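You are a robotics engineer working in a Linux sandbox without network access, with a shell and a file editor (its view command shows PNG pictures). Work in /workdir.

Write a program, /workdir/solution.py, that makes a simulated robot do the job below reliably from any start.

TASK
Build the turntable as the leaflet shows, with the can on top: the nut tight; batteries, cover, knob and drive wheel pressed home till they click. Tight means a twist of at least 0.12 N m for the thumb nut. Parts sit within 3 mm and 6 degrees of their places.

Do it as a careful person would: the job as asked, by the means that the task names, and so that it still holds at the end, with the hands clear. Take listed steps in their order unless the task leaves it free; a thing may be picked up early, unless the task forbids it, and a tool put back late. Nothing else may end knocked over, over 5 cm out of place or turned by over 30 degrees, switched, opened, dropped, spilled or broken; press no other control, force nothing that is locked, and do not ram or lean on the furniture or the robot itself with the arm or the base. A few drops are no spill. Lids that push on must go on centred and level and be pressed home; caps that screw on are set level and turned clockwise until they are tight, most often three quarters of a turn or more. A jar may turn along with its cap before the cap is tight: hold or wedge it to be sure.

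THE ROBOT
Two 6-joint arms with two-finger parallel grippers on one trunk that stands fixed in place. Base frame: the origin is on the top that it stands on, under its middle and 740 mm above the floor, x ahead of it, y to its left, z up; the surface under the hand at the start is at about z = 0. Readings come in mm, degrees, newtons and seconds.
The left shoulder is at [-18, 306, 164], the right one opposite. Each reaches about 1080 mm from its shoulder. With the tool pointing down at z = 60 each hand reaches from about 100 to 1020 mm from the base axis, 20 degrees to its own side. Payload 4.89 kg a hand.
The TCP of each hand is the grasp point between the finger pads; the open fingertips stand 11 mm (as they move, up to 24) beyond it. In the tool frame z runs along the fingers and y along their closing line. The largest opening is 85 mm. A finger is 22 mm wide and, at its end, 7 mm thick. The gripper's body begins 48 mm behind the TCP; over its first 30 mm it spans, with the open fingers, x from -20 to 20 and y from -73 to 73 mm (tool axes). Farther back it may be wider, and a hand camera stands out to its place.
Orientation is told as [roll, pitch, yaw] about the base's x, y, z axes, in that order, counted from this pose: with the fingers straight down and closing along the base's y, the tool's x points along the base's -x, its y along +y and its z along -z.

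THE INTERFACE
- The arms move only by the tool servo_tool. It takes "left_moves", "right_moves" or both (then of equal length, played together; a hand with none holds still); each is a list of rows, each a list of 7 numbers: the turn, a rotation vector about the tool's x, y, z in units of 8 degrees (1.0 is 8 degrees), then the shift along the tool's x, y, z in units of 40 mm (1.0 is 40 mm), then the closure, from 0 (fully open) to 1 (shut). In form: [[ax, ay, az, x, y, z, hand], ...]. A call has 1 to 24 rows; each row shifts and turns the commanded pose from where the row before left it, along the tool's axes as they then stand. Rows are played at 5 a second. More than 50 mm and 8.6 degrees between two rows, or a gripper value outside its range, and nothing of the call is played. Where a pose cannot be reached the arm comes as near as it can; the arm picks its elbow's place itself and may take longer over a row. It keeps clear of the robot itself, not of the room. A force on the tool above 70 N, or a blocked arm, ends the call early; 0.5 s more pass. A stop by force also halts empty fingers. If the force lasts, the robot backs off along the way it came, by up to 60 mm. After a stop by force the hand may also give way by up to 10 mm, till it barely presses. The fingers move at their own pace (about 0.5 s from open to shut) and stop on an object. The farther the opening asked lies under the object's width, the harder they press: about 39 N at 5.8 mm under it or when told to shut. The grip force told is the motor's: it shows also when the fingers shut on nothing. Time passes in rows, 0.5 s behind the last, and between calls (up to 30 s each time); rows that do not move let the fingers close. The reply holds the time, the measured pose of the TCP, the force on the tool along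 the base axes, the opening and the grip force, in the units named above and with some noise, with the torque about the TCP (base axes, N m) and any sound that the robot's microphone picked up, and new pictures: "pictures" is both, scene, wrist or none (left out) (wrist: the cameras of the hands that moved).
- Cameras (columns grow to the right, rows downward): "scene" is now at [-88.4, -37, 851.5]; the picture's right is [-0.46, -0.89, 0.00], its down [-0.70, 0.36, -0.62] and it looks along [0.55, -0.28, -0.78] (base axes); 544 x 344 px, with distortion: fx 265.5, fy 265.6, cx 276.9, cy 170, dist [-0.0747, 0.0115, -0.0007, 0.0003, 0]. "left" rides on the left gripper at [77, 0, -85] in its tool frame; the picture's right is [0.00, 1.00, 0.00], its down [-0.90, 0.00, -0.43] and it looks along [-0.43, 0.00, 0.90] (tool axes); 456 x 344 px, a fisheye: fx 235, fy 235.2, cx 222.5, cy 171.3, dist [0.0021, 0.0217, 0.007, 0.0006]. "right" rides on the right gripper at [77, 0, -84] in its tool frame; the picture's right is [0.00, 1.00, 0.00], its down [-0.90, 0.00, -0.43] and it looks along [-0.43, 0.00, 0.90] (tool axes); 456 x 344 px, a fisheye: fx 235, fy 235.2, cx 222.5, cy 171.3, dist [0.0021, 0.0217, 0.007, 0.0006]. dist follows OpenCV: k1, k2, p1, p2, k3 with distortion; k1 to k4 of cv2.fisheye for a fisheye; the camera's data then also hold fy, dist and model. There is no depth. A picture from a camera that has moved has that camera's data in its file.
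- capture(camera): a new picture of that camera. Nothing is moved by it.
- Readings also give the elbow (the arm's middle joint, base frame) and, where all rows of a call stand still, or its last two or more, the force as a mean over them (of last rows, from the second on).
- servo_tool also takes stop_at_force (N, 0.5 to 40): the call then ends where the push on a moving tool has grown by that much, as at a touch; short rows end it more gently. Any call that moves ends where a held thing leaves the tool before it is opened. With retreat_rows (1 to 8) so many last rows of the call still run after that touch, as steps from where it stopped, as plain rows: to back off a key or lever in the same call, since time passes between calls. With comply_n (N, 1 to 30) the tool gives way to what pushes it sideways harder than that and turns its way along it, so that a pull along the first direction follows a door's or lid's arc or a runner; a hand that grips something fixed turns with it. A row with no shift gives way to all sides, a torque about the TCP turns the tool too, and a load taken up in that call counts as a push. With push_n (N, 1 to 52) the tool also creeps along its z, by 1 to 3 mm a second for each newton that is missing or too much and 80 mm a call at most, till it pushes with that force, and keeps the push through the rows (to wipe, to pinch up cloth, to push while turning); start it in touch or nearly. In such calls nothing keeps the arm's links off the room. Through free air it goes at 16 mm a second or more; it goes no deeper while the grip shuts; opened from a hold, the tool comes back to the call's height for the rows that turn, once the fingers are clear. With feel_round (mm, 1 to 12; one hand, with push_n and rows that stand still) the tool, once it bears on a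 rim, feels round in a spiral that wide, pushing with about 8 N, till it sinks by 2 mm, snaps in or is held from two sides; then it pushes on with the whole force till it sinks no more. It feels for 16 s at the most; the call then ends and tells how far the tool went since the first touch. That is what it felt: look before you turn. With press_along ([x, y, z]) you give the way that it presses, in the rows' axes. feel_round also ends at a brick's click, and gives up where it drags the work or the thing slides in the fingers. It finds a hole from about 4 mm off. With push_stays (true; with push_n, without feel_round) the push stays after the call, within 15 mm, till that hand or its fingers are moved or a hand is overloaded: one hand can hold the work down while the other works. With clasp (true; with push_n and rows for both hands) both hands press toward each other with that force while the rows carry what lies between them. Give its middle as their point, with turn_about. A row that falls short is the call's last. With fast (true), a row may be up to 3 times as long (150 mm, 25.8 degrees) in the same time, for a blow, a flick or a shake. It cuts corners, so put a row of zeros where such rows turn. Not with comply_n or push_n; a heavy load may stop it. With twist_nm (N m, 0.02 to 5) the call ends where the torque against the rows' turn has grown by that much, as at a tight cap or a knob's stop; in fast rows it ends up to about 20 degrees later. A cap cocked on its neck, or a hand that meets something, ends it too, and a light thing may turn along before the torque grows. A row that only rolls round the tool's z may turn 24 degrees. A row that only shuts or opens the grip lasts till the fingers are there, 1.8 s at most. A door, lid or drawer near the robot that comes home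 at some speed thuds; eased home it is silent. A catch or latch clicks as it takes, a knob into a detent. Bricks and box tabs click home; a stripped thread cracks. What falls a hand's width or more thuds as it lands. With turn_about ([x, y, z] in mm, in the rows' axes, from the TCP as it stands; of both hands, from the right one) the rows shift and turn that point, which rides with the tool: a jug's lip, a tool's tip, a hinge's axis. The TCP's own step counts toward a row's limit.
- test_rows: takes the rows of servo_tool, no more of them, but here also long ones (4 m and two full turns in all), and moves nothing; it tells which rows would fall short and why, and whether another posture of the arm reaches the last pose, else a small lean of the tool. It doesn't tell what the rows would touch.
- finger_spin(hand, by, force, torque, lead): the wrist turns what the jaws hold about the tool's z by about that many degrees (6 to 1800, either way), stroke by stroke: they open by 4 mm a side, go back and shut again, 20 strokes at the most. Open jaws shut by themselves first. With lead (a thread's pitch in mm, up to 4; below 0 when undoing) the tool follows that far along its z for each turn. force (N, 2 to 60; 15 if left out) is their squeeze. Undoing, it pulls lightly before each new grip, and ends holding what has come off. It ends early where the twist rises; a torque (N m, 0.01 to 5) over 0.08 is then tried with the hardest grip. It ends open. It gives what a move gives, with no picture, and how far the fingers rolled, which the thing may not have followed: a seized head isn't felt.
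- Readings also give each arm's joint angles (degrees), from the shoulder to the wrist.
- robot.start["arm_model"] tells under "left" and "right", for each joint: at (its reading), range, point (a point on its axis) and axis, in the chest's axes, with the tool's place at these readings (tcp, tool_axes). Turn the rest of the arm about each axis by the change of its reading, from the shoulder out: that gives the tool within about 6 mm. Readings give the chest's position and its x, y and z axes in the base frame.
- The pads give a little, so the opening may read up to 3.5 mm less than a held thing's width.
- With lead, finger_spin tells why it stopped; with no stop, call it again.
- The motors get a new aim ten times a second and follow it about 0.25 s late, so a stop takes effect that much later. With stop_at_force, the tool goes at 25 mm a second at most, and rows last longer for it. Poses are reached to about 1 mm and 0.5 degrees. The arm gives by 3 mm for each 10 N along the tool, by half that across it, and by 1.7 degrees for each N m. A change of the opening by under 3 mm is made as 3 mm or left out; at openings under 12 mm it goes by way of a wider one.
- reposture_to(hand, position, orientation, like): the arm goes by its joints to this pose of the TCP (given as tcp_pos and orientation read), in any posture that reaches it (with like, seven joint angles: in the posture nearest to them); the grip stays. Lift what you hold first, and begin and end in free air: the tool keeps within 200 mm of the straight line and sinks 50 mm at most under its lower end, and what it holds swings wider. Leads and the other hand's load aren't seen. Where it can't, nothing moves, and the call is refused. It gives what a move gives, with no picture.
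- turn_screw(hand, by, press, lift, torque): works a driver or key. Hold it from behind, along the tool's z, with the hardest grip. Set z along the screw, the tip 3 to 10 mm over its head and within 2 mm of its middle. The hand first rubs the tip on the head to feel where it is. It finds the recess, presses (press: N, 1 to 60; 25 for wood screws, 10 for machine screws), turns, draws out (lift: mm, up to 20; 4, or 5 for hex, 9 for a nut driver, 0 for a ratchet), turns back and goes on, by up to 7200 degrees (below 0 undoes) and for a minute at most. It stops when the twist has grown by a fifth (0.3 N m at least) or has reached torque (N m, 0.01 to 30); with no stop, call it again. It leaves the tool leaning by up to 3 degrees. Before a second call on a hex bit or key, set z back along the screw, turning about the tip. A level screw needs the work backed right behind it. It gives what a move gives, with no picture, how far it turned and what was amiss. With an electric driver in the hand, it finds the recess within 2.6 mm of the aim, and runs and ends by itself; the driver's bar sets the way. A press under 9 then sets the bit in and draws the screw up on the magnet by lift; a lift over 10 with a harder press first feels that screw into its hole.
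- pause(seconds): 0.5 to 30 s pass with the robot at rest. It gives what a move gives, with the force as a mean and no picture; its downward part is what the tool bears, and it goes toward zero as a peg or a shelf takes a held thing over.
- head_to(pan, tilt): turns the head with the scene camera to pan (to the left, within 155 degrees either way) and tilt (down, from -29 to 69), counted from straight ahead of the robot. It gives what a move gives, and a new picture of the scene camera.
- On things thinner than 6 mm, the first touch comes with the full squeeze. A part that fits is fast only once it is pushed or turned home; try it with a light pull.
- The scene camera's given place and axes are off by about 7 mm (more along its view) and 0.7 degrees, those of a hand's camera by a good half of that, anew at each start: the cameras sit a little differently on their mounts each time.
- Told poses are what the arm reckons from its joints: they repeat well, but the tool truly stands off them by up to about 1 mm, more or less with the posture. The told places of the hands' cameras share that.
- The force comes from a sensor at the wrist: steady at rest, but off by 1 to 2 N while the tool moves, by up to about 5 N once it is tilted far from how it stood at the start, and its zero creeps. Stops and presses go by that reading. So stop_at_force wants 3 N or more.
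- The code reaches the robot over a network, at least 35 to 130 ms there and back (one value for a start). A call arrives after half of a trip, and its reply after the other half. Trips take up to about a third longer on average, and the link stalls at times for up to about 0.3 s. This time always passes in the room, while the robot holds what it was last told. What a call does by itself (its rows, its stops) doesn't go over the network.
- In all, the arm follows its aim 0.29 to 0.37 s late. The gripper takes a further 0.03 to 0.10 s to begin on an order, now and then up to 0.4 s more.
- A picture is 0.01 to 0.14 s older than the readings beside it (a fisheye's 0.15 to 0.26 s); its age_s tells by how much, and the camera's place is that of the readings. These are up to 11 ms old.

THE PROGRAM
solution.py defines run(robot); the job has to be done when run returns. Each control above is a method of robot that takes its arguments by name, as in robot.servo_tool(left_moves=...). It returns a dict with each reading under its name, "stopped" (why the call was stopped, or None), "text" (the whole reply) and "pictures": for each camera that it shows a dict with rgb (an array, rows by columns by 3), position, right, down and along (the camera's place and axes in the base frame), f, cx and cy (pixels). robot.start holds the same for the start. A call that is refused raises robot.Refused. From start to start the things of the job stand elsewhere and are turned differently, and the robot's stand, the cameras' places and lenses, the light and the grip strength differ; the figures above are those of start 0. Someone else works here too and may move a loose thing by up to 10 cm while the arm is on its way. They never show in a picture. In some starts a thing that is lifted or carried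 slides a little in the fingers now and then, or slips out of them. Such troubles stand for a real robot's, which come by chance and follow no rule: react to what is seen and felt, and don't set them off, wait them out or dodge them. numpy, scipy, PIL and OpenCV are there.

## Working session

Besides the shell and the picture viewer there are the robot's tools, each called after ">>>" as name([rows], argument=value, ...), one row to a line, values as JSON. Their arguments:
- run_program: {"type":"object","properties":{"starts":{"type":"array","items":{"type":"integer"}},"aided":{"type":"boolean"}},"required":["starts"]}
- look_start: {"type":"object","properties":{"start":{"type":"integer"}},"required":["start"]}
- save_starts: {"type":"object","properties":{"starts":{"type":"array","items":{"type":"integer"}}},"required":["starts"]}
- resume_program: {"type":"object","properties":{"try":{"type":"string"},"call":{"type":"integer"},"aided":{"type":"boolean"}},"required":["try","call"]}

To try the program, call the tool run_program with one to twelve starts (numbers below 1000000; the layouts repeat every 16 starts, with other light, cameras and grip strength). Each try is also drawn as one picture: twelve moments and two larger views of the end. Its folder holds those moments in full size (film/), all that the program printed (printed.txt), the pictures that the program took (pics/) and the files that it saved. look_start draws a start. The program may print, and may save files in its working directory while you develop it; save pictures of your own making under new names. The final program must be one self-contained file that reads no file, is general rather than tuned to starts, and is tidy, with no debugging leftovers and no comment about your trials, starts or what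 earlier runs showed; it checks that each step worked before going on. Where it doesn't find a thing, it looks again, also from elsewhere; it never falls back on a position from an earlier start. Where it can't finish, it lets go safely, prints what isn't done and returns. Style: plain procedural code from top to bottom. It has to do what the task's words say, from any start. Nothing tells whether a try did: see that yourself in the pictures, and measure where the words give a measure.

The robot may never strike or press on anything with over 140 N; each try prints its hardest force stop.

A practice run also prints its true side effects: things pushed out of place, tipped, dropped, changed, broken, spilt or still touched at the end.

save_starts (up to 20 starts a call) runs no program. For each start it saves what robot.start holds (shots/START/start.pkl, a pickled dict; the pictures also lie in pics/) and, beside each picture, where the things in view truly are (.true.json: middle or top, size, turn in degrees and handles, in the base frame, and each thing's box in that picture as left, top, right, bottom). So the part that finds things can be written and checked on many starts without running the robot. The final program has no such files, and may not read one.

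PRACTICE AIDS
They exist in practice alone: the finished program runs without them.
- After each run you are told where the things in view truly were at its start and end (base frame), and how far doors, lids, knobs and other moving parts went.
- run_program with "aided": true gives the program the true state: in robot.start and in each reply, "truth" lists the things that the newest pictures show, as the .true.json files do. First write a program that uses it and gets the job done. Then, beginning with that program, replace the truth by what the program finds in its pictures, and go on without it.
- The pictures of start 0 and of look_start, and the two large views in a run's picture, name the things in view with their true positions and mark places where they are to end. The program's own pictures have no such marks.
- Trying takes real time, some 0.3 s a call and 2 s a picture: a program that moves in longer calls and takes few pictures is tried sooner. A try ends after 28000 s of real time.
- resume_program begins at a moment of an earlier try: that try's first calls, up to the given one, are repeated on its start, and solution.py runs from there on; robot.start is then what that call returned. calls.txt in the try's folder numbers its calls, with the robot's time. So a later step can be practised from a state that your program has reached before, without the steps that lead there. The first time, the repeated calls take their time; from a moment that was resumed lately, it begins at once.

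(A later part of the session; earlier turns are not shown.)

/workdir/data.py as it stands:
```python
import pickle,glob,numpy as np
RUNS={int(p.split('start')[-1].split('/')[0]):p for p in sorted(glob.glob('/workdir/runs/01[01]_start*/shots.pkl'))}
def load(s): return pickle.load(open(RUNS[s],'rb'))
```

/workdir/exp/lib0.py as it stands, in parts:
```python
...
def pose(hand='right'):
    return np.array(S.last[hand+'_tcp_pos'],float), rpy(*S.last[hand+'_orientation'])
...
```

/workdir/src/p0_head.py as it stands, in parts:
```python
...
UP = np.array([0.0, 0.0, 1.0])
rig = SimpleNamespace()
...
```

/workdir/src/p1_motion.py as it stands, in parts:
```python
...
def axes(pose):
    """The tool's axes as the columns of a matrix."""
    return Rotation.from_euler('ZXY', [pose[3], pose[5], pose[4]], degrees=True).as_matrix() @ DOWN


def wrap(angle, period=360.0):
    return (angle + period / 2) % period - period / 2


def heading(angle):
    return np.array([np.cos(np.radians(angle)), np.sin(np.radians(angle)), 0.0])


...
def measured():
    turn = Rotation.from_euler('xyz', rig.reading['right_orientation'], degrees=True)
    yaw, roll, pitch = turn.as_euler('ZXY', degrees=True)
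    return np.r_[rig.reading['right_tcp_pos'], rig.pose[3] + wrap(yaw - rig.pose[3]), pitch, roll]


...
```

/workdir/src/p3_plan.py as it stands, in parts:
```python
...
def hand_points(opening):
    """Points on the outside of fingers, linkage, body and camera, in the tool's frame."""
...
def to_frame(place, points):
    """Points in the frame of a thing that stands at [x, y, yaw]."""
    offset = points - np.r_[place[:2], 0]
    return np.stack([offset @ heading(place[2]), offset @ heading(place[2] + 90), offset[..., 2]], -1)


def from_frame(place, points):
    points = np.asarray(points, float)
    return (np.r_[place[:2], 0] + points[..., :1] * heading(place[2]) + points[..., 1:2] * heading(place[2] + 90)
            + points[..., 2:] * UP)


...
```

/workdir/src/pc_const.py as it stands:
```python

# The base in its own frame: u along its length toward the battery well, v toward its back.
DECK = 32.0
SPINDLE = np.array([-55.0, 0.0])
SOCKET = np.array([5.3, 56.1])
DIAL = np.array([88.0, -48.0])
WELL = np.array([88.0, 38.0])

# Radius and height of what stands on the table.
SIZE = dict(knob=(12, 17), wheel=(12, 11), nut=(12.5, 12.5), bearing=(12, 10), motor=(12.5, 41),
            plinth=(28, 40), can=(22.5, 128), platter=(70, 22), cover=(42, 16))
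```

View /workdir/v/a.png

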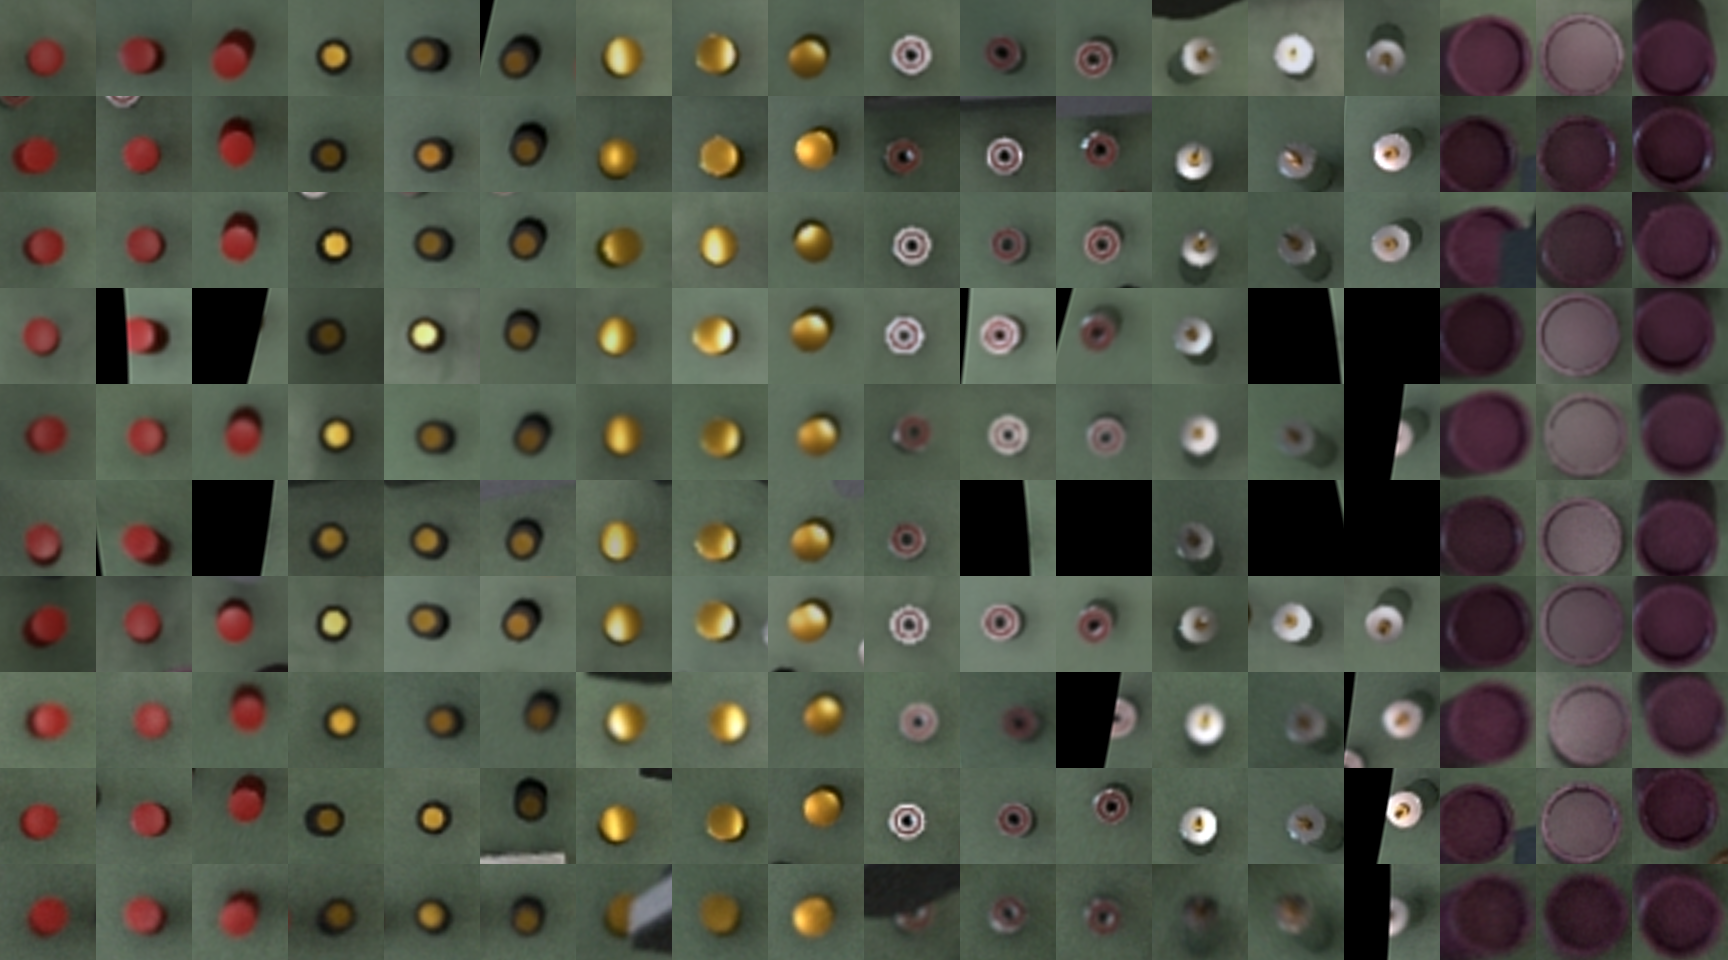

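```bash
cd /workdir && cat > src/p2a_camera.py <<'E'


# ---------------------------------------------------------------- the hand's camera

def camera_frame(view, mount=None):
    """Axes and place of the camera, corrected for how it sits on its mount."""
    mount = rig.mount if mount is None else mount
    return view.axes @ Rotation.from_rotvec(mount[3:], degrees=True).as_matrix(), view.place + view.axes @ mount[:3]


def project(view, points, mount=None):
    frame, eye = camera_frame(view, mount)
    local = (points - eye) @ frame
    aside = np.hypot(local[..., 0], local[..., 1]) + 1e-9
    angle = np.arctan2(aside, local[..., 2])
    scale = angle * np.polyval([*view.dist[::-1], 1], angle ** 2) / aside
    return view.centre + view.focal * scale[..., None] * local[..., :2]


def sample(image, pixels):
    """The image's values at the pixels; zero outside of it."""
    table = pixels.astype(np.float32).reshape(-1, pixels.shape[-2], 2)
    return cv2.remap(image, table, None, cv2.INTER_LINEAR).reshape(pixels.shape[:-1] + image.shape[2:])


def cover_up(view, points):
    """Mark the outline of the points as hiding what lies behind."""
    hull = cv2.convexHull(project(view, points).round().astype(np.int32))
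    cv2.fillConvexPoly(view.clear, hull, 0)
    cv2.polylines(view.clear, [hull], True, 0, 5)


def view_of(picture, pose, opening):
    """A picture with its colours told against the table's, and with the fingers masked."""
    frame = Rotation.from_matrix(np.array([picture['right'], picture['down'], picture['along']]).T).as_matrix()
    view = SimpleNamespace(axes=frame, place=np.array(picture['position']), dist=picture['dist'], pose=pose,
                           focal=np.array([picture['f'], picture['fy']]), centre=np.array([picture['cx'], picture['cy']]))
    rgb = picture['rgb'].astype(np.float32)
    rows, columns = np.indices(rgb.shape[:2])
    view.clear = (np.hypot(columns - view.centre[0], rows - view.centre[1]) < 1.1 * view.focal[0]).astype(np.float32)
    view.clear[[0, 1, -2, -1]] = view.clear[:, [0, 1, -2, -1]] = 0
    hand = hand_points(opening)
    for side in (-1, 1):
        cover_up(view, pose[:3] + hand[(side * hand[:, 1] > 0) & (abs(hand[:, 0]) <= 20) & (hand[:, 2] > -70)] @ axes(pose).T)
    cover_up(view, pose[:3] + np.array([(x, y, -46) for x in (-22, 40) for y in (-45, 0, 45)]) @ axes(pose).T)

    seen = rgb[view.clear > 0] + 1
    if rig.table is None:
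        rig.table = np.median(seen[seen[:, 1] > 0.54 * (seen[:, 0] + seen[:, 2])], axis=0)
    table = seen[np.ptp(np.log(seen / rig.table), axis=1) < 0.08]
    if len(table) > 3000:
        rig.table = rig.table * np.median(table[:, 1]) / rig.table[1]
    view.rgb = rgb / rig.table * TABLE_RGB
    red, green, blue = np.log(cv2.GaussianBlur(view.rgb, (0, 0), 0.7) + 0.08).transpose(2, 0, 1)
    view.tones = np.dstack([red - green, blue - green, (red + green + blue) / 3])
    return view


def look():
    picture = rig.robot.capture(camera='right')['pictures']['right']
    return view_of(picture, measured(), rig.reading['right_opening'])


def across(view, points, tangents):
    """Pixels of points on an outline, and unit vectors across the outline in the picture."""
    pixels = project(view, points)
    along = project(view, points + 0.1 * tangents) - pixels
    return pixels, along[:, ::-1] * [1, -1] / np.linalg.norm(along, axis=1, keepdims=True)


def box_outline(u, v, z, half_u, half_v, corner, step):
    """Points and tangents along the straight sides of a level rectangle, anticlockwise."""
    points, tangents = [], []
    for angle, out, half in ((0, half_u, half_v), (90, half_v, half_u), (180, half_u, half_v), (270, half_v, half_u)):
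        for along in np.linspace(corner - half, half - corner, int(2 * (half - corner) / step) + 1):
            points.append([u, v, z] + out * heading(angle) + along * heading(angle + 90))
            tangents.append(heading(angle + 90))
    return np.array(points), np.array(tangents)


def ring_outline(u, v, z, radius, count):
    angles = np.arange(count) * 360 / count
    return [u, v, z] + radius * np.array([heading(a) for a in angles]), np.array([heading(a + 90) for a in angles])


def base_edges(view, place, reach):
    """Where the deck's edges show in a view, each searched within some pixels of where it is expected."""
    light = view.rgb.mean(axis=2)
    green = 3 * (view.rgb[..., 1] - light)
    outlines = [(box_outline(0, 0, DECK, 140, 88, 18, 6), green)]
    if 'cover' not in rig.fitted:
        outlines.append((box_outline(*WELL, DECK, 26.75, 31, 4, 4), light))
    if 'motor' not in rig.fitted:
        outlines.append((ring_outline(*SOCKET, DECK, 13.1, 24), light))
    found = []
    steps = np.arange(-reach - 3, reach + 3.1, 0.25)
    for (local, tangents), image in outlines:
        points, tangents = from_frame(place, local), from_frame([0, 0, place[2]], tangents)
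        pixels, normals = across(view, points, tangents)
        outward = np.cross(tangents, UP)
        normals *= np.sign(np.sum((project(view, points + outward) - pixels) * normals, axis=1))[:, None]
        strips = [pixels[:, None] + steps[:, None] * normals[:, None] + side * (normals[:, None, ::-1] * [1, -1])
                  for side in (-1, 0, 1)]
        rise = 4 * ndimage.gaussian_filter1d(np.mean([sample(image, strip) for strip in strips], 0), 3.2, 1, order=1)
        rise = rise[:, 12:-12]
        best = rise.argmax(axis=1)
        before, peak, after = (rise[np.arange(len(best)), np.clip(best + k, 0, rise.shape[1] - 1)] for k in (-1, 0, 1))
        offset = steps[12 + best] + 0.125 * (before - after) / np.minimum(before - 2 * peak + after, -1e-9)
        good = (peak > 0.02) & (peak > before) & (peak > after) & (sample(view.clear, strips[1]).min(axis=1) > 0.9)
        if image is green:
            good &= np.sum((points - view.place) * outward, axis=1) > 5
        found.append(np.c_[local, pixels + offset[:, None] * normals, normals][good])
    return np.vstack(found)


def fit_base(views, reaches, leeway):
    """Fit the base's place and the camera's seat to the deck's edges; returns how many edge points agree.

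    leeway is how far each of the nine figures may be off: x, y and yaw, then the camera's shift and turn.
    """
    first = np.r_[rig.things['base'], rig.mount]

    def misfit(change):
        place, mount = np.split(first + change * leeway, [3])
        gaps = [np.sum((edge[:, 3:5] - project(view, from_frame(place, edge[:, :3]), mount)) * edge[:, 5:], axis=1)
                for view, edge in zip(views, edges)]
        return np.concatenate(gaps + [0.3 * change])

    change = np.zeros(9)
    for reach in reaches:
        edges = [base_edges(view, rig.things['base'], reach) for view in views]
        change = least_squares(misfit, change, loss='soft_l1' if reach > 3 else 'cauchy', f_scale=0.15 * reach).x
        rig.things['base'], rig.mount = np.split(first + change * leeway, [3])
    return int(np.sum(abs(misfit(change)[:-9]) < 0.6))
E
cat >> src/pc_const.py <<'E'

TABLE_RGB = np.array([0.85, 1.0, 0.83], np.float32)
E
cat > lib.py <<'E'
# offline access to the program's parts
import glob
for _f in ['p0_head','pc_const','p1_motion','p2a_camera','p2b_find','p3_plan']:
    try: _src=open('/workdir/src/%s.py'%_f).read()
    except FileNotFoundError: continue
    exec(compile(_src,'/workdir/src/%s.py'%_f,'exec'))
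from data import RUNS,load
import pickle,time
TN={'turntable base':'base','speed knob':'knob','drive wheel':'wheel','thumb nut':'nut','ball bearing':'bearing','motor':'motor','plinth':'plinth','display can':'can','platter':'platter','battery cover':'cover','battery':'battery','roller':'roller','turntable leaflet':'leaflet','parts board':'tray'}
def reset():
    rig.mount=np.zeros(6); rig.table=None; rig.things={}; rig.fitted=[]; rig.shoulder=np.array([60,-420,164.])
def views_of(d): return [view_of(s['pic'],s['pose'],s['opening']) for s in d]
def truths(d):
    T={}
    for s in d:
        for t in s['truth'] or []:
            if t['name'] in TN:
                L=T.setdefault(TN[t['name']],[]); p=[*t['centre'][:2],t['yaw']]
                if p not in L: L.append(p)
    return {k:np.array(v) for k,v in T.items()}
def bgr(view,g=110): return np.ascontiguousarray(np.clip(view.rgb*g,0,255).astype(np.uint8)[:,:,::-1])
def montage(ims,cols,path='/workdir/v/a.png'):
    ims=list(ims)
    while len(ims)%cols: ims.append(ims[0]*0)
    cv2.imwrite(path,np.vstack([np.hstack(ims[i:i+cols]) for i in range(0,len(ims),cols)]))
np.set_printoptions(precision=2,suppress=True,linewidth=200)
E
cat > t2.py <<'E'
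from lib import *
CAL={};ims=[]
for s in sorted(RUNS):
    reset(); d=load(s); V=views_of(d); T=truths(d)
    rig.things['base']=T['base'][0]+[3,-3,1.5]; t=time.time()
    lee=np.array([8,8,3,4,4,4,.5,.5,.5])
    n=fit_base([V[2]],(8,6,4),lee*[1,1,1,0,0,0,0,0,0])
    n=fit_base([V[2]]+V[5:10],(10,6,4,3,2,2),lee)
    print(s,n,rig.things['base']-T['base'][0],rig.mount,round(time.time()-t,1),rig.table)
    CAL[s]=(rig.mount.copy(),rig.things['base'].copy())
    b=rig.things['base'].copy(); out=[]
    for v in V[5:10]:
        rig.things['base']=b.copy(); n=fit_base([v],(3,2),np.array([1,1,.4,0,0,0,0,0,0])); out.append(np.r_[rig.things['base']-b,n])
    print('   ',*out)
    k=[1,11,19,33][len(ims)%4]; im=bgr(V[k]); im[V[k].clear==0]//=2; im[V[k].clear==0,2]+=60; ims.append(im)
pickle.dump(CAL,open('cal.pkl','wb')); montage(ims[:8],4)
E
python t2.py
```

```text
1 1030 [-0.03  0.33  0.22] [ 3.36 -0.48  5.75 -0.31  0.35 -0.24] 0.6 [ 92.31 107.    84.97]
    [ -0.09  -0.06   0.01 204.  ] [  0.01  -0.05  -0.09 143.  ] [  0.03   0.18  -0.03 127.  ] [ -0.05   0.03   0.04 186.  ] [  0.33   0.02  -0.03 168.  ]
2 992 [ 0.06  0.23 -0.17] [ 5.17  2.62 -4.9  -0.15  0.22 -0.11] 0.5 [69.03 77.   60.18]
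    [  0.04  -0.01   0.01 191.  ] [ -0.    -0.    -0.03 135.  ] [  0.05   0.38  -0.06 134.  ] [ -0.11  -0.02   0.05 171.  ] [  0.05  -0.12  -0.04 184.  ]
3 1058 [ 0.06 -0.37 -0.65] [ 1.8  -0.02 -0.04 -0.1   0.06  0.07] 0.5 [ 99.35 119.    97.17]
    [ -0.11  -0.28  -0.   206.  ] [  0.12  -0.04  -0.09 147.  ] [  0.19  -0.08  -0.06 129.  ] [ -0.15   0.16   0.09 188.  ] [  0.05   0.14  -0.   183.  ]
4 1056 [ 0.18 -0.36 -0.18] [-0.46  3.21  1.35 -0.27 -0.16  0.05] 0.5 [88.62 96.   73.03]
    [  0.07  -0.06   0.01 196.  ] [  0.03   0.05  -0.09 151.  ] [ -0.07   0.24  -0.12 128.  ] [  0.04  -0.09   0.05 194.  ] [  0.09  -0.01   0.04 194.  ]
5 1016 [ 0.37 -0.05 -0.28] [ 1.13  0.48  1.95  0.09 -0.08  0.48] 0.5 [ 87.29 106.    88.18]
    [ -0.18  -0.06   0.01 195.  ] [ -0.1    0.08  -0.06 146.  ] [ -0.03   0.15  -0.09 127.  ] [  0.03  -0.06   0.09 185.  ] [  0.34  -0.06  -0.07 170.  ]
6 1015 [ 0.58 -0.76  0.19] [ 2.11  1.27  1.3  -0.29  0.58  0.37] 0.5 [105.25 127.   106.12]
    [ -0.11  -0.15   0.06 199.  ] [  0.03   0.16  -0.11 141.  ] [  0.05   0.02  -0.05 128.  ] [ -0.01  -0.02   0.12 189.  ] [  0.15   0.11  -0.09 187.  ]
7 1024 [-0.37  0.22 -0.13] [-0.51  0.42  4.85 -0.12  0.04 -0.54] 0.5 [104.12 119.    99.17]
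    [ -0.06   0.09   0.01 196.  ] [ -0.05   0.1   -0.01 148.  ] [  0.05   0.18  -0.01 127.  ] [  0.    -0.05   0.04 176.  ] [  0.12  -0.19  -0.02 177.  ]
8 921 [ 0.1   0.31 -0.48] [ 3.07 -2.79 -4.79  0.04 -0.41  0.08] 0.5 [ 82.99 104.    85.09]
    [ -0.05   0.01   0.04 184.  ] [  0.04   0.17  -0.05 126.  ] [  0.04   0.3   -0.15 113.  ] [  0.01  -0.12   0.03 162.  ] [  0.07  -0.     0.01 154.  ]
9 1049 [ 0.13 -0.94  0.44] [  0.65   2.93 -10.94   0.06   0.01  -0.18] 0.5 [ 91.94 106.    87.61]
    [ -0.01  -0.05   0.03 203.  ] [  0.05   0.15  -0.02 145.  ] [  0.01   0.23   0.06 142.  ] [ -0.04  -0.15   0.03 191.  ] [  0.06  -0.02  -0.11 173.  ]
14 666 [ 0.44 -0.14  0.27] [ 2.64 -2.69  4.11 -0.36 -0.12  0.12] 0.5 [71.81 86.   70.97]
    [ -0.09   0.04   0.12 144.  ] [-0.07 -0.05 -0.   86.  ] [ 0.1   0.2  -0.16 97.  ] [ -0.03   0.1    0.06 115.  ] [ -0.05   0.06  -0.07 136.  ]
```

View /workdir/v/a.png

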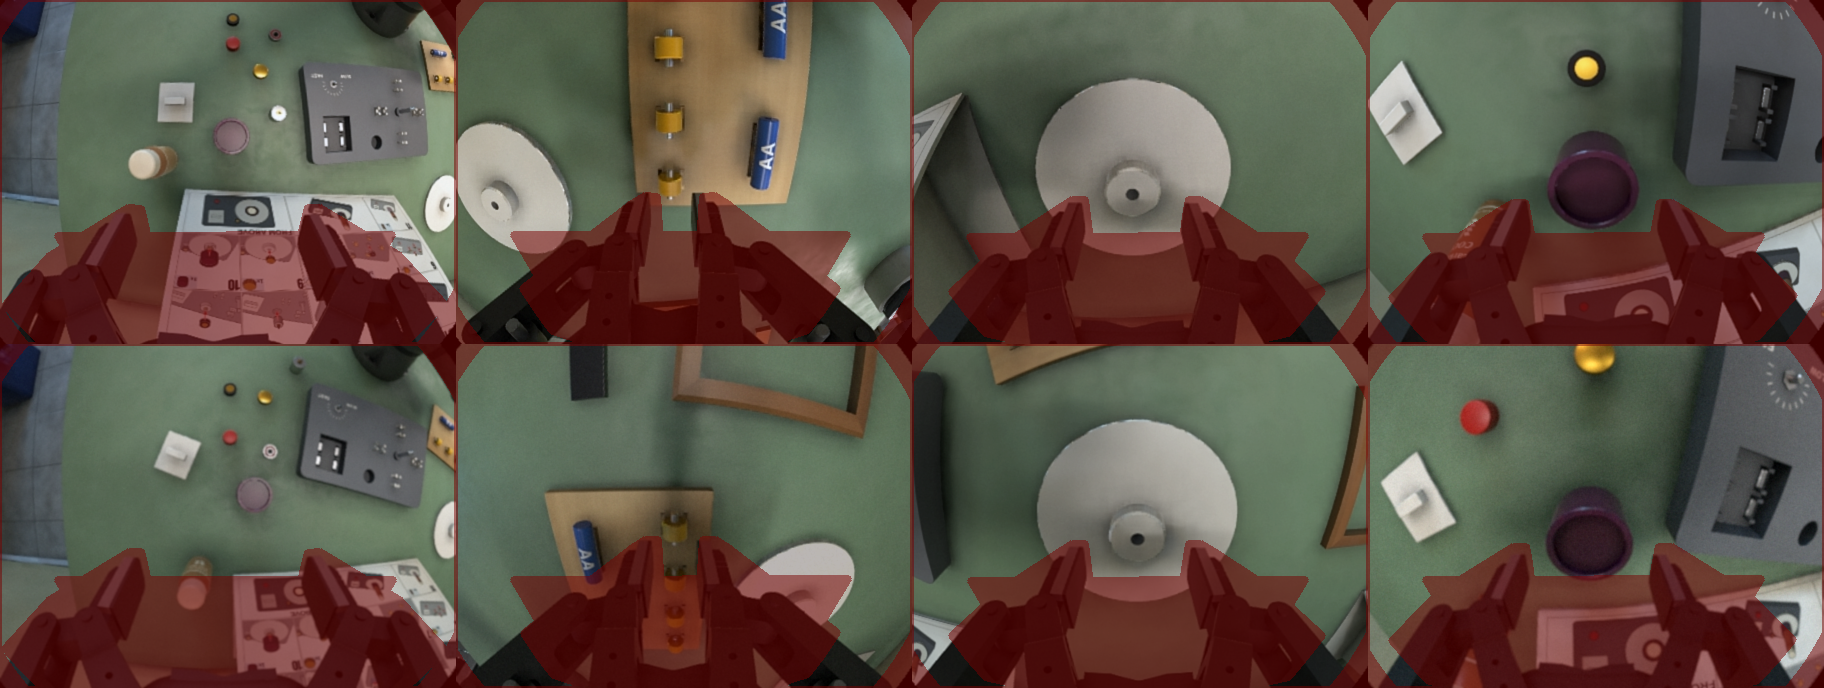

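```bash
cd /workdir && python - <<'E'
s=open('src/p2a_camera.py').read()
s=s.replace("""hand[(side * hand[:, 1] > 0) & (abs(hand[:, 0]) <= 20) & (hand[:, 2] > -70)] @ axes(pose).T)""","""hand[(side * hand[:, 1] > 0) & (abs(hand[:, 0]) < 20)] @ axes(pose).T)
        cover_up(view, pose[:3] + np.array([(15, side * y, z) for y in (30, 75) for z in (-35, -60, -80)]) @ axes(pose).T)""")
s=s.replace("[(x, y, -46) for x in (-22, 40) for y in (-45, 0, 45)]","[(20, y, z) for y in (-30, 30) for z in (-48, -70)]")
open('src/p2a_camera.py','w').write(s)
E
cat > t3.py <<'E'
from lib import *
CAL=pickle.load(open('cal.pkl','rb'))
P=[('knob',17,0,9),('knob',0,24,30),('wheel',11,0,4),('wheel',11,8.5,11),('nut',12,0,10),('bearing',10,0,2.5),('bearing',10,6,9),('bearing',10,9,11),('motor',30,0,3),('motor',30,7,11),('plinth',38,0,25),('can',128,0,19),('can',60,0,10),('cover',4,18,28),('platter',8,28,62),('battery',20,0,5),('roller',20,0,4),('roller',8,15,20),('base',32,10,25)]
S={p:[] for p in P}; ims=[]
for s in sorted(RUNS):
    reset(); d=load(s); rig.mount=CAL[s][0]; V=views_of(d); T=truths(d)
    k=[1,11,19,33][len(ims)%4]; im=bgr(V[k]); im[V[k].clear==0]//=2; im[V[k].clear==0,2]+=60; ims.append(im)
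    for p in P:
        n,z,lo,hi=p
        pts=np.vstack([ring_outline(0,0,z,r,16)[0] for r in np.linspace(lo,hi,4)])
        if n=='base': pts=pts+[40,-40,0]
        for pl in T[n]:
            for v,sh in zip(V,d):
                if not(sh['tag'].startswith('survey') or sh['tag'].startswith(n)): continue
                W=from_frame(pl,pts); px=project(v,W)
                dv=W.mean(0)-v.place
                if sample(v.clear,px).min()<1 or -dv[2]/np.linalg.norm(dv)<0.75: continue
                S[p].append(np.median(sample(v.tones,px),0))
for p in P:
    a=np.array(S[p]); print(p,len(a),*[np.percentile(a[:,k],[0,10,50,90,100]) for k in range(3)])
montage(ims[:8],4)
E
python t3.py
```

```text
('knob', 17, 0, 9) 47 [0.69 0.78 1.04 1.21 1.24] [-0.2  -0.17 -0.07 -0.03  0.02] [-0.95 -0.81 -0.39 -0.12 -0.01]
('knob', 0, 24, 30) 36 [-0.16 -0.15 -0.14 -0.12 -0.11] [-0.19 -0.19 -0.17 -0.15 -0.13] [-0.35 -0.31 -0.12 -0.01  0.07]
('wheel', 11, 0, 4) 50 [-0.06  0.23  0.26  0.3   0.33] [-1.42 -1.3  -0.96 -0.78 -0.45] [-1.   -0.93 -0.42  0.19  0.7 ]
('wheel', 11, 8.5, 11) 50 [-0.03 -0.01  0.03  0.08  0.11] [-0.54 -0.39 -0.23 -0.08 -0.05] [-1.43 -1.32 -0.76 -0.51 -0.28]
('nut', 12, 0, 10) 49 [0.05 0.16 0.26 0.28 0.33] [-1.43 -1.27 -1.01 -0.69 -0.45] [-0.95 -0.82 -0.2   0.34  0.59]
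('bearing', 10, 0, 2.5) 45 [-0.25 -0.19  0.02  0.15  0.22] [-0.23 -0.18 -0.09 -0.01  0.04] [-1.86 -1.54 -1.02 -0.32 -0.12]
('bearing', 10, 6, 9) 45 [0.09 0.11 0.26 0.61 0.69] [-0.17 -0.15 -0.04 -0.    0.02] [-0.93 -0.8  -0.27  0.36  0.44]
('bearing', 10, 9, 11) 45 [0.05 0.07 0.18 0.32 0.37] [-0.18 -0.15 -0.06 -0.02  0.02] [-0.78 -0.69 -0.25  0.4   0.47]
('motor', 30, 0, 3) 41 [0.03 0.12 0.18 0.24 0.27] [-0.73 -0.56 -0.36 -0.23 -0.18] [-1.09 -0.78 -0.44  0.19  0.57]
('motor', 30, 7, 11) 40 [-0.03 -0.02  0.01  0.03  0.09] [-0.18 -0.17 -0.05 -0.02  0.01] [-0.6  -0.5  -0.07  0.55  0.78]
('plinth', 38, 0, 25) 44 [0.13 0.19 0.5  0.56 0.59] [0.04 0.07 0.26 0.31 0.33] [-0.99 -0.87 -0.64  0.02  0.14]
('can', 128, 0, 19) 20 [0.04 0.05 0.06 0.07 0.08] [-0.15 -0.13 -0.12 -0.11 -0.09] [0.13 0.17 0.4  0.57 0.58]
('can', 60, 0, 10) 33 [0.04 0.05 0.24 0.3  0.34] [-0.36 -0.35 -0.27 -0.09 -0.07] [-0.23 -0.19 -0.    0.5   0.58]
('cover', 4, 18, 28) 32 [-0.    0.    0.01  0.03  0.04] [-0.05 -0.04 -0.03 -0.02 -0.01] [0.23 0.35 0.48 0.6  0.64]
('platter', 8, 28, 62) 28 [0.   0.01 0.02 0.04 0.05] [-0.06 -0.06 -0.05 -0.03 -0.01] [0.29 0.33 0.49 0.64 0.71]
('battery', 20, 0, 5) 112 [-0.26 -0.13 -0.08 -0.05 -0.03] [0.08 0.12 0.18 0.28 0.39] [-0.42 -0.13  0.22  0.39  0.55]
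('roller', 20, 0, 4) 209 [0.15 0.22 0.26 0.29 0.33] [-1.51 -1.19 -0.94 -0.79 -0.68] [-0.69 -0.34  0.1   0.23  0.32]
('roller', 8, 15, 20) 174 [0.14 0.16 0.19 0.21 0.24] [-0.4  -0.34 -0.29 -0.25 -0.22] [-0.37 -0.19  0.12  0.24  0.28]
('base', 32, 10, 25) 30 [-0.03 -0.03 -0.01 -0.01  0.01] [0.02 0.02 0.03 0.04 0.06] [-0.36 -0.22 -0.12  0.05  0.12]
```

View /workdir/v/a.png

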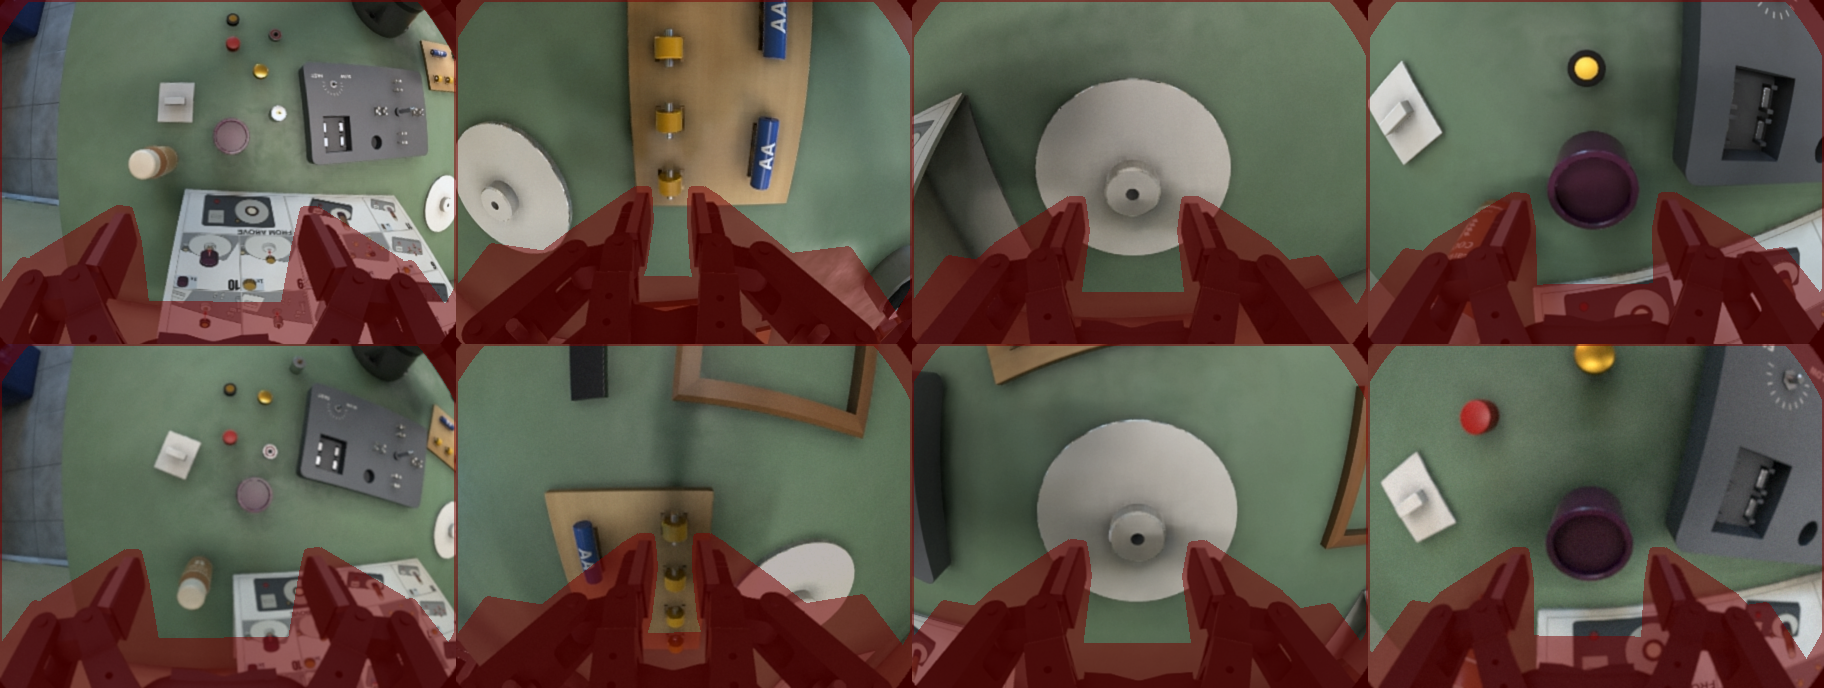

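```bash
cd /workdir && cat > src/p2b_find.py <<'E'


# ---------------------------------------------------------------- finding things

# Colours as ranges of log(red / green), log(blue / green) and log(brightness), the table's brightness being 1.
COLOURS = dict(
    table=((-0.24, -0.09), (-0.28, -0.1), (-2, 1)), red=((0.65, 2), (-0.3, 0.1), (-2, 1)),
    yellow=((0, 0.42), (-2, -0.5), (-2, 1)), black=((-0.06, 0.12), (-0.45, 0.1), (-3, -0.55)),
    dark=((-0.3, 0.3), (-0.3, 0.2), (-3, -0.5)), rose=((0.1, 0.7), (-0.2, 0.03), (-1, 0.6)),
    steel=((-0.04, 0.1), (-0.17, 0.04), (-0.7, 1)), bronze=((0.06, 0.32), (-1, -0.2), (-2, 1)),
    purple=((0.13, 0.7), (0.04, 0.4), (-2, 0.3)), cream=((0.03, 0.1), (-0.18, -0.09), (0, 1)),
    white=((-0.04, 0.05), (-0.07, 0.03), (0.15, 1)), blue=((-1.5, -0.02), (0.12, 1.5), (-2, 1)),
    grey=((-0.05, 0.02), (-0.01, 0.08), (-0.8, 0.2)))

# How things look from above, as patches: colour ('not' before it for any other), height, the range of distances
# from a core, and that core's half length, half width and middle.
LOOKS = dict(
    base=[('grey', 32, 0, 10, 126, 74), ('not grey', 32, 22, 34, 126, 74), ('dark', 32, 0, 9, 0, 0, *SOCKET),
          ('not grey', 32, 0, 2, 20, 24, *WELL)],
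    leaflet=[('white', 0, 0, 5, 200, 0, 0, 7), ('not white', 0, 0, 5, 200, 0, 0, -9),
             ('not white', 0, 0, 8, 0, 0, 225, 6), ('not white', 0, 0, 8, 0, 0, -225, 6)],
    battery=[('blue', 17, 0, 5, 19, 0), ('not blue', 17, 11, 15, 19, 0)],
    roller=[('yellow', 18, 0, 2, 3, 4), ('not yellow', 18, 9, 14, 3, 4), ('not table', 18, 0, 2, 9, 0)],
    knob=[('red', 17, 0, 10), ('not red', 17, 18, 24)],
    wheel=[('yellow', 11, 0, 4.5), ('black', 11, 8.5, 11.5), ('not black', 11, 18, 24)],
    nut=[('yellow', 12, 0, 7), ('yellow', 12, 8, 11.5), ('not yellow', 12, 17, 23)],
    bearing=[('not rose', 10, 0, 2.5), ('not bronze', 10, 0, 3.5), ('rose', 10, 6, 10), ('not rose', 10, 16, 22)],
    motor=[('bronze', 31, 0, 3), ('steel', 30, 7, 11.5), ('table', 30, 17, 24)],
    plinth=[('purple', 38, 0, 26), ('not purple', 38, 36, 44)],
    can=[('cream', 128, 0, 20), ('not cream', 128, 28, 36)],
    cover=[('white', 4, 0, 3, 25, 29), ('not white', 4, 9, 15, 25, 29)],
    platter=[('white', 8, 30, 67), ('not white', 8, 75, 85)])


def likeness(view, colour):
    """How much each pixel is of the colour, from 0 to 1."""
    if colour.startswith('not '):
        return 1 - likeness(view, colour[4:])
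    if colour not in view.colours:
        low, high = np.array(COLOURS[colour], np.float32).T
        outside = np.maximum(np.maximum(low - view.tones, view.tones - high), 0) / np.float32([0.04, 0.04, 0.25])
        view.colours[colour] = np.exp(-np.sum(outside ** 2, axis=2))
    return view.colours[colour]


def spot(name, views, middle, span, cell, yaws=(0,), lift=0.0):
    """The places within a span of the middle that look most like the thing, as (score, [x, y, yaw]), best first."""
    patches = [patch + (0,) * (8 - len(patch)) for patch in LOOKS[name]]
    rim = int(max(np.hypot(a + abs(u), b + abs(v)) + far for _, _, _, far, a, b, u, v in patches) / cell) + 1
    xs, ys = (centre + cell * np.arange(-(half // cell) - rim, half // cell + rim + 1)
              for centre, half in zip(middle[:2], np.broadcast_to(span, 2)))
    plans = {}
    for height in {patch[1] for patch in patches}:
        points = np.stack(np.broadcast_arrays(xs[:, None], ys, height + lift), -1)
        for view in views:
            pixels, rays = project(view, points), points - view.place
            weight = sample(view.clear, pixels) * (rays[..., 2] ** 2 / np.sum(rays ** 2, axis=2)) ** 2
            for colour in {patch[0] for patch in patches if patch[1] == height}:
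                both = np.float32([weight * sample(likeness(view, colour), pixels), weight])
                plans[colour, height] = plans.get((colour, height), 0) + both
    around = np.stack(np.broadcast_arrays(*(cell * np.indices((2 * rim + 1,) * 2) - cell * rim), 0), -1)
    scores = []
    for yaw in yaws:
        along, aside, _ = to_frame([0, 0, yaw], around).transpose(2, 0, 1)
        score = 1.0
        for colour, height, near, far, a, b, u, v in patches:
            gap = np.hypot(np.maximum(abs(along - u) - a, 0), np.maximum(abs(aside - v) - b, 0))
            kernel = np.float32((gap >= near) & (gap <= far))
            like, weight = (cv2.filter2D(plan, -1, kernel / kernel.sum())[rim:-rim, rim:-rim] for plan in plans[colour, height])
            score = score * np.clip(like / (weight + 0.02), 0, 1)
        scores.append(score)
    best, turn = np.max(scores, axis=0), np.argmax(scores, axis=0)
    peaks = np.argwhere((best == ndimage.maximum_filter(best, int(24 / cell))) & (best > 0.02))
    found = [(best[i, j], np.array([xs[rim + i], ys[rim + j], yaws[turn[i, j]]], float)) for i, j in peaks]
    return sorted(found, key=lambda peak: -peak[0])
E
sed -i 's/dist=picture\[.dist.\], pose=pose,/dist=picture["dist"], pose=pose, colours={},/' src/p2a_camera.py
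cat > t4.py <<'E'
from lib import *
import sys
CAL=pickle.load(open('cal.pkl','rb'))
YA=dict(base=range(-180,180,5),leaflet=range(-130,-50,3),battery=range(-180,0,10),roller=range(-180,0,15),cover=range(-180,0,10))
names=sys.argv[1:] or list(LOOKS)
R={n:[] for n in names}
for s in sorted(RUNS):
    reset(); d=load(s); V=views_of(d[:10]); T=truths(d)
    for n in names:
        rig.mount=CAL[s][0]*(n!='base'); t=time.time()
        F=spot(n,V[:5],[350,-520],[370,480],4 if n in('base','leaflet','platter') else 2,YA.get(n,(0,)))
        if n=='leaflet':
            tr=T.get(n); print(s,F[0],F[1][0],None if tr is None else np.r_[tr[0,:2]-96.5*heading(tr[0,2]+90)[:2],tr[0,2]]); continue
        good=[];bad=[]
        for sc,p in F:
            e=np.hypot(*(T[n][:,:2]-p[:2]).T)
            (good if e.min()<(8 if n not in('base',) else 16) else bad).append((sc,e.min(),wrap(p[2]-T[n][e.argmin(),2],180 if n!='base' else 360),p))
        k=len(T[n]); good=good[:k]
        R[n].append('%.2f/%.2f(%.0f%s)'%(good[-1][0] if len(good)==k else 0,bad[0][0] if bad else 0,max([g[1] for g in good]+[0]),',%.0f'%max([abs(g[2]) for g in good]+[0]) if n in YA else ''))
        if bad and (len(good)<k or bad[0][0]>0.6*good[-1][0]): print(s,n,'rival',bad[0][3],bad[0][0])
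for n in names: print('%-8s'%n,*R[n])
E
time python t4.py
```

```text
1 base rival [ 358. -544.    0.] 0.37891325
1 (np.float32(0.70064133), array([ 466., -612.,  -94.])) 0.5387968 None
1 roller rival [ 684. -488. -105.] 0.82220393
1 bearing rival [ 690. -620.    0.] 0.36994058
2 base rival [ 338. -620.  -85.] 0.47827536
2 (np.float32(0.78042513), array([ 510., -568.,  -79.])) 0.6380456 None
2 roller rival [ 232. -782.  -15.] 0.7972447
2 bearing rival [ 242. -198.    0.] 0.33626366
2 can rival [ 558. -310.    0.] 0.63253295
3 base rival [ 362. -544.  -75.] 0.47228083
3 (np.float32(0.6839833), array([ 546., -568.,  -79.])) 0.6761249 [ 543.97 -560.76  -80.  ]
3 roller rival [ 216. -746. -180.] 0.7879961
3 bearing rival [ 282. -762.    0.] 0.36588082
3 can rival [ 582. -314.    0.] 0.61434454
4 base rival [ 350. -592.  -20.] 0.45418283
4 (np.float32(0.73867434), array([ 482., -632.,  -91.])) 0.53915 [ 481.5 -635.   -90. ]
4 roller rival [ 194. -736. -150.] 0.80673254
4 bearing rival [ 108. -728.    0.] 0.5284495
5 base rival [ 330. -560.  -15.] 0.46142548
5 (np.float32(0.71006083), array([ 530., -556.,  -88.])) 0.5829594 None
5 roller rival [ 202. -756.  -30.] 0.8066162
5 bearing rival [ 288. -762.    0.] 0.42223862
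5 can rival [ 508. -324.    0.] 0.6112397
6 base rival [ 298. -592.  -80.] 0.38565594
6 (np.float32(0.7456511), array([ 422., -584.,  -94.])) 0.55283064 None
6 battery rival [ 664. -764.  -90.] 0.669799
6 roller rival [ 620. -430. -105.] 0.83911866
6 bearing rival [ 120. -624.    0.] 0.41761088
7 base rival [ 334. -556.  -20.] 0.48954427
7 (np.float32(0.7343255), array([ 530., -536.,  -91.])) 0.54222846 [ 527.5 -536.   -90. ]
7 roller rival [ 202. -688. -120.] 0.8228653
7 nut rival [ 216. -132.    0.] 0.33427373
7 bearing rival [ 346. -676.    0.] 0.35885847
8 base rival [ 390. -536.  -25.] 0.44195288
8 (np.float32(0.66775084), array([ 506., -524.,  -88.])) 0.49902326 [ 504.74 -526.73  -86.  ]
8 roller rival [ 302. -676.  -75.] 0.8169943
8 bearing rival [ 334. -764.    0.] 0.4092431
8 can rival [ 572. -298.    0.] 0.63093674
9 base rival [ 302. -548. -110.] 0.47507375
9 (np.float32(0.71889913), array([ 538., -516.,  -88.])) 0.48006448 None
9 roller rival [ 332. -790.  -60.] 0.840274
9 bearing rival [ 192. -178.    0.] 0.35706252
9 can rival [ 512. -296.    0.] 0.5574823
14 base rival [ 422. -532. -100.] 0.53685135
14 (np.float32(0.6911947), array([ 570., -484.,  -88.])) 0.48977384 [ 567.51 -477.68  -89.  ]
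14 roller rival [ 274. -614.  -75.] 0.77630615
14 bearing rival [ 250. -706.    0.] 0.33409724
base     0.15/0.38(3,0) 0.48/0.48(8,1) 0.15/0.47(4,0) 0.21/0.45(8,0) 0.15/0.46(4,1) 0.17/0.39(12,0) 0.16/0.49(7,0) 0.15/0.44(6,1) 0.22/0.48(4,1) 0.43/0.54(4,3)
leaflet 
battery  0.86/0.30(1,4) 0.93/0.52(1,3) 0.89/0.41(1,1) 0.91/0.16(1,1) 0.90/0.33(2,2) 0.82/0.67(1,2) 0.90/0.18(1,3) 0.91/0.33(1,5) 0.89/0.51(2,1) 0.93/0.41(2,4)
roller   0.90/0.82(2,21) 0.93/0.80(1,23) 0.92/0.79(2,16) 0.92/0.81(2,14) 0.91/0.81(3,8) 0.91/0.84(2,17) 0.89/0.82(1,28) 0.89/0.82(3,15) 0.90/0.84(3,6) 0.90/0.78(4,51)
knob     0.90/0.00(1) 0.94/0.00(1) 0.91/0.00(0) 0.86/0.00(1) 0.91/0.00(1) 0.72/0.00(2) 0.91/0.00(0) 0.90/0.00(1) 0.92/0.00(1) 0.90/0.00(2)
wheel    0.63/0.09(2) 0.72/0.17(0) 0.66/0.07(0) 0.41/0.07(1) 0.57/0.13(2) 0.80/0.13(1) 0.58/0.10(1) 0.62/0.07(1) 0.66/0.11(2) 0.73/0.18(1)
nut      0.66/0.38(0) 0.92/0.48(1) 0.65/0.38(1) 0.67/0.35(0) 0.85/0.31(1) 0.66/0.36(1) 0.56/0.33(1) 0.70/0.35(2) 0.89/0.40(1) 0.89/0.37(1)
bearing  0.42/0.37(1) 0.52/0.34(0) 0.43/0.37(1) 0.41/0.53(1) 0.47/0.42(1) 0.57/0.42(1) 0.38/0.36(1) 0.34/0.41(1) 0.43/0.36(1) 0.51/0.33(2)
motor    0.56/0.16(2) 0.84/0.16(1) 0.73/0.16(1) 0.57/0.15(2) 0.55/0.21(1) 0.44/0.14(2) 0.80/0.15(2) 0.69/0.13(1) 0.75/0.21(1) 0.61/0.15(1)
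plinth   0.90/0.30(2) 0.87/0.14(2) 0.87/0.06(3) 0.88/0.33(1) 0.84/0.05(1) 0.92/0.18(1) 0.90/0.06(2) 0.88/0.30(1) 0.86/0.07(1) 0.86/0.19(1)
can      0.76/0.42(5) 0.74/0.63(2) 0.75/0.61(3) 0.77/0.37(2) 0.72/0.61(2) 0.82/0.36(4) 0.74/0.41(4) 0.76/0.63(4) 0.76/0.56(3) 0.79/0.30(2)
cover    0.96/0.50(1,2) 0.97/0.51(1,0) 0.97/0.51(2,4) 0.97/0.50(1,2) 0.97/0.51(2,3) 0.97/0.52(2,2) 0.97/0.53(1,2) 0.97/0.53(1,2) 0.96/0.51(1,2) 0.96/0.53(1,2)
platter  0.97/0.45(1) 0.98/0.49(3) 0.91/0.51(0) 0.98/0.46(4) 0.98/0.55(1) 0.98/0.43(4) 0.98/0.55(1) 0.97/0.47(0) 0.97/0.51(3) 0.97/0.53(0)
real	1m29.034s
user	1m30.168s
sys	0m0.970s
```

```bash
cd /workdir && cat > t5.py <<'E'
from lib import *
CAL=pickle.load(open('cal.pkl','rb'))
ims=[]
for s in (9,4,3):
    reset(); d=load(s); rig.mount=CAL[s][0]; V=views_of(d); T=truths(d)
    for n,z,R in [('roller',16,32),('battery',15,50),('motor',22,45),('knob',8,32),('wheel',5,32),('nut',6,32),('bearing',5,32),('cover',6,65),('platter',12,50)]:
        k=[i for i,sh in enumerate(d) if sh['tag']==n+'_low'][0]; v=V[k]
        pl=min(T[n],key=lambda p:np.hypot(*(p[:2]-v.pose[:2])))
        c=project(v,np.array([*pl[:2],z]))
        M=np.array([[R/100,0,c[0]-R],[0,R/100,c[1]-R]])
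        ims.append(cv2.warpAffine(bgr(v,120),M,(200,200),flags=cv2.INTER_CUBIC|cv2.WARP_INVERSE_MAP))
montage(ims,9)
E
python t5.py
```

```text
(no output)
```

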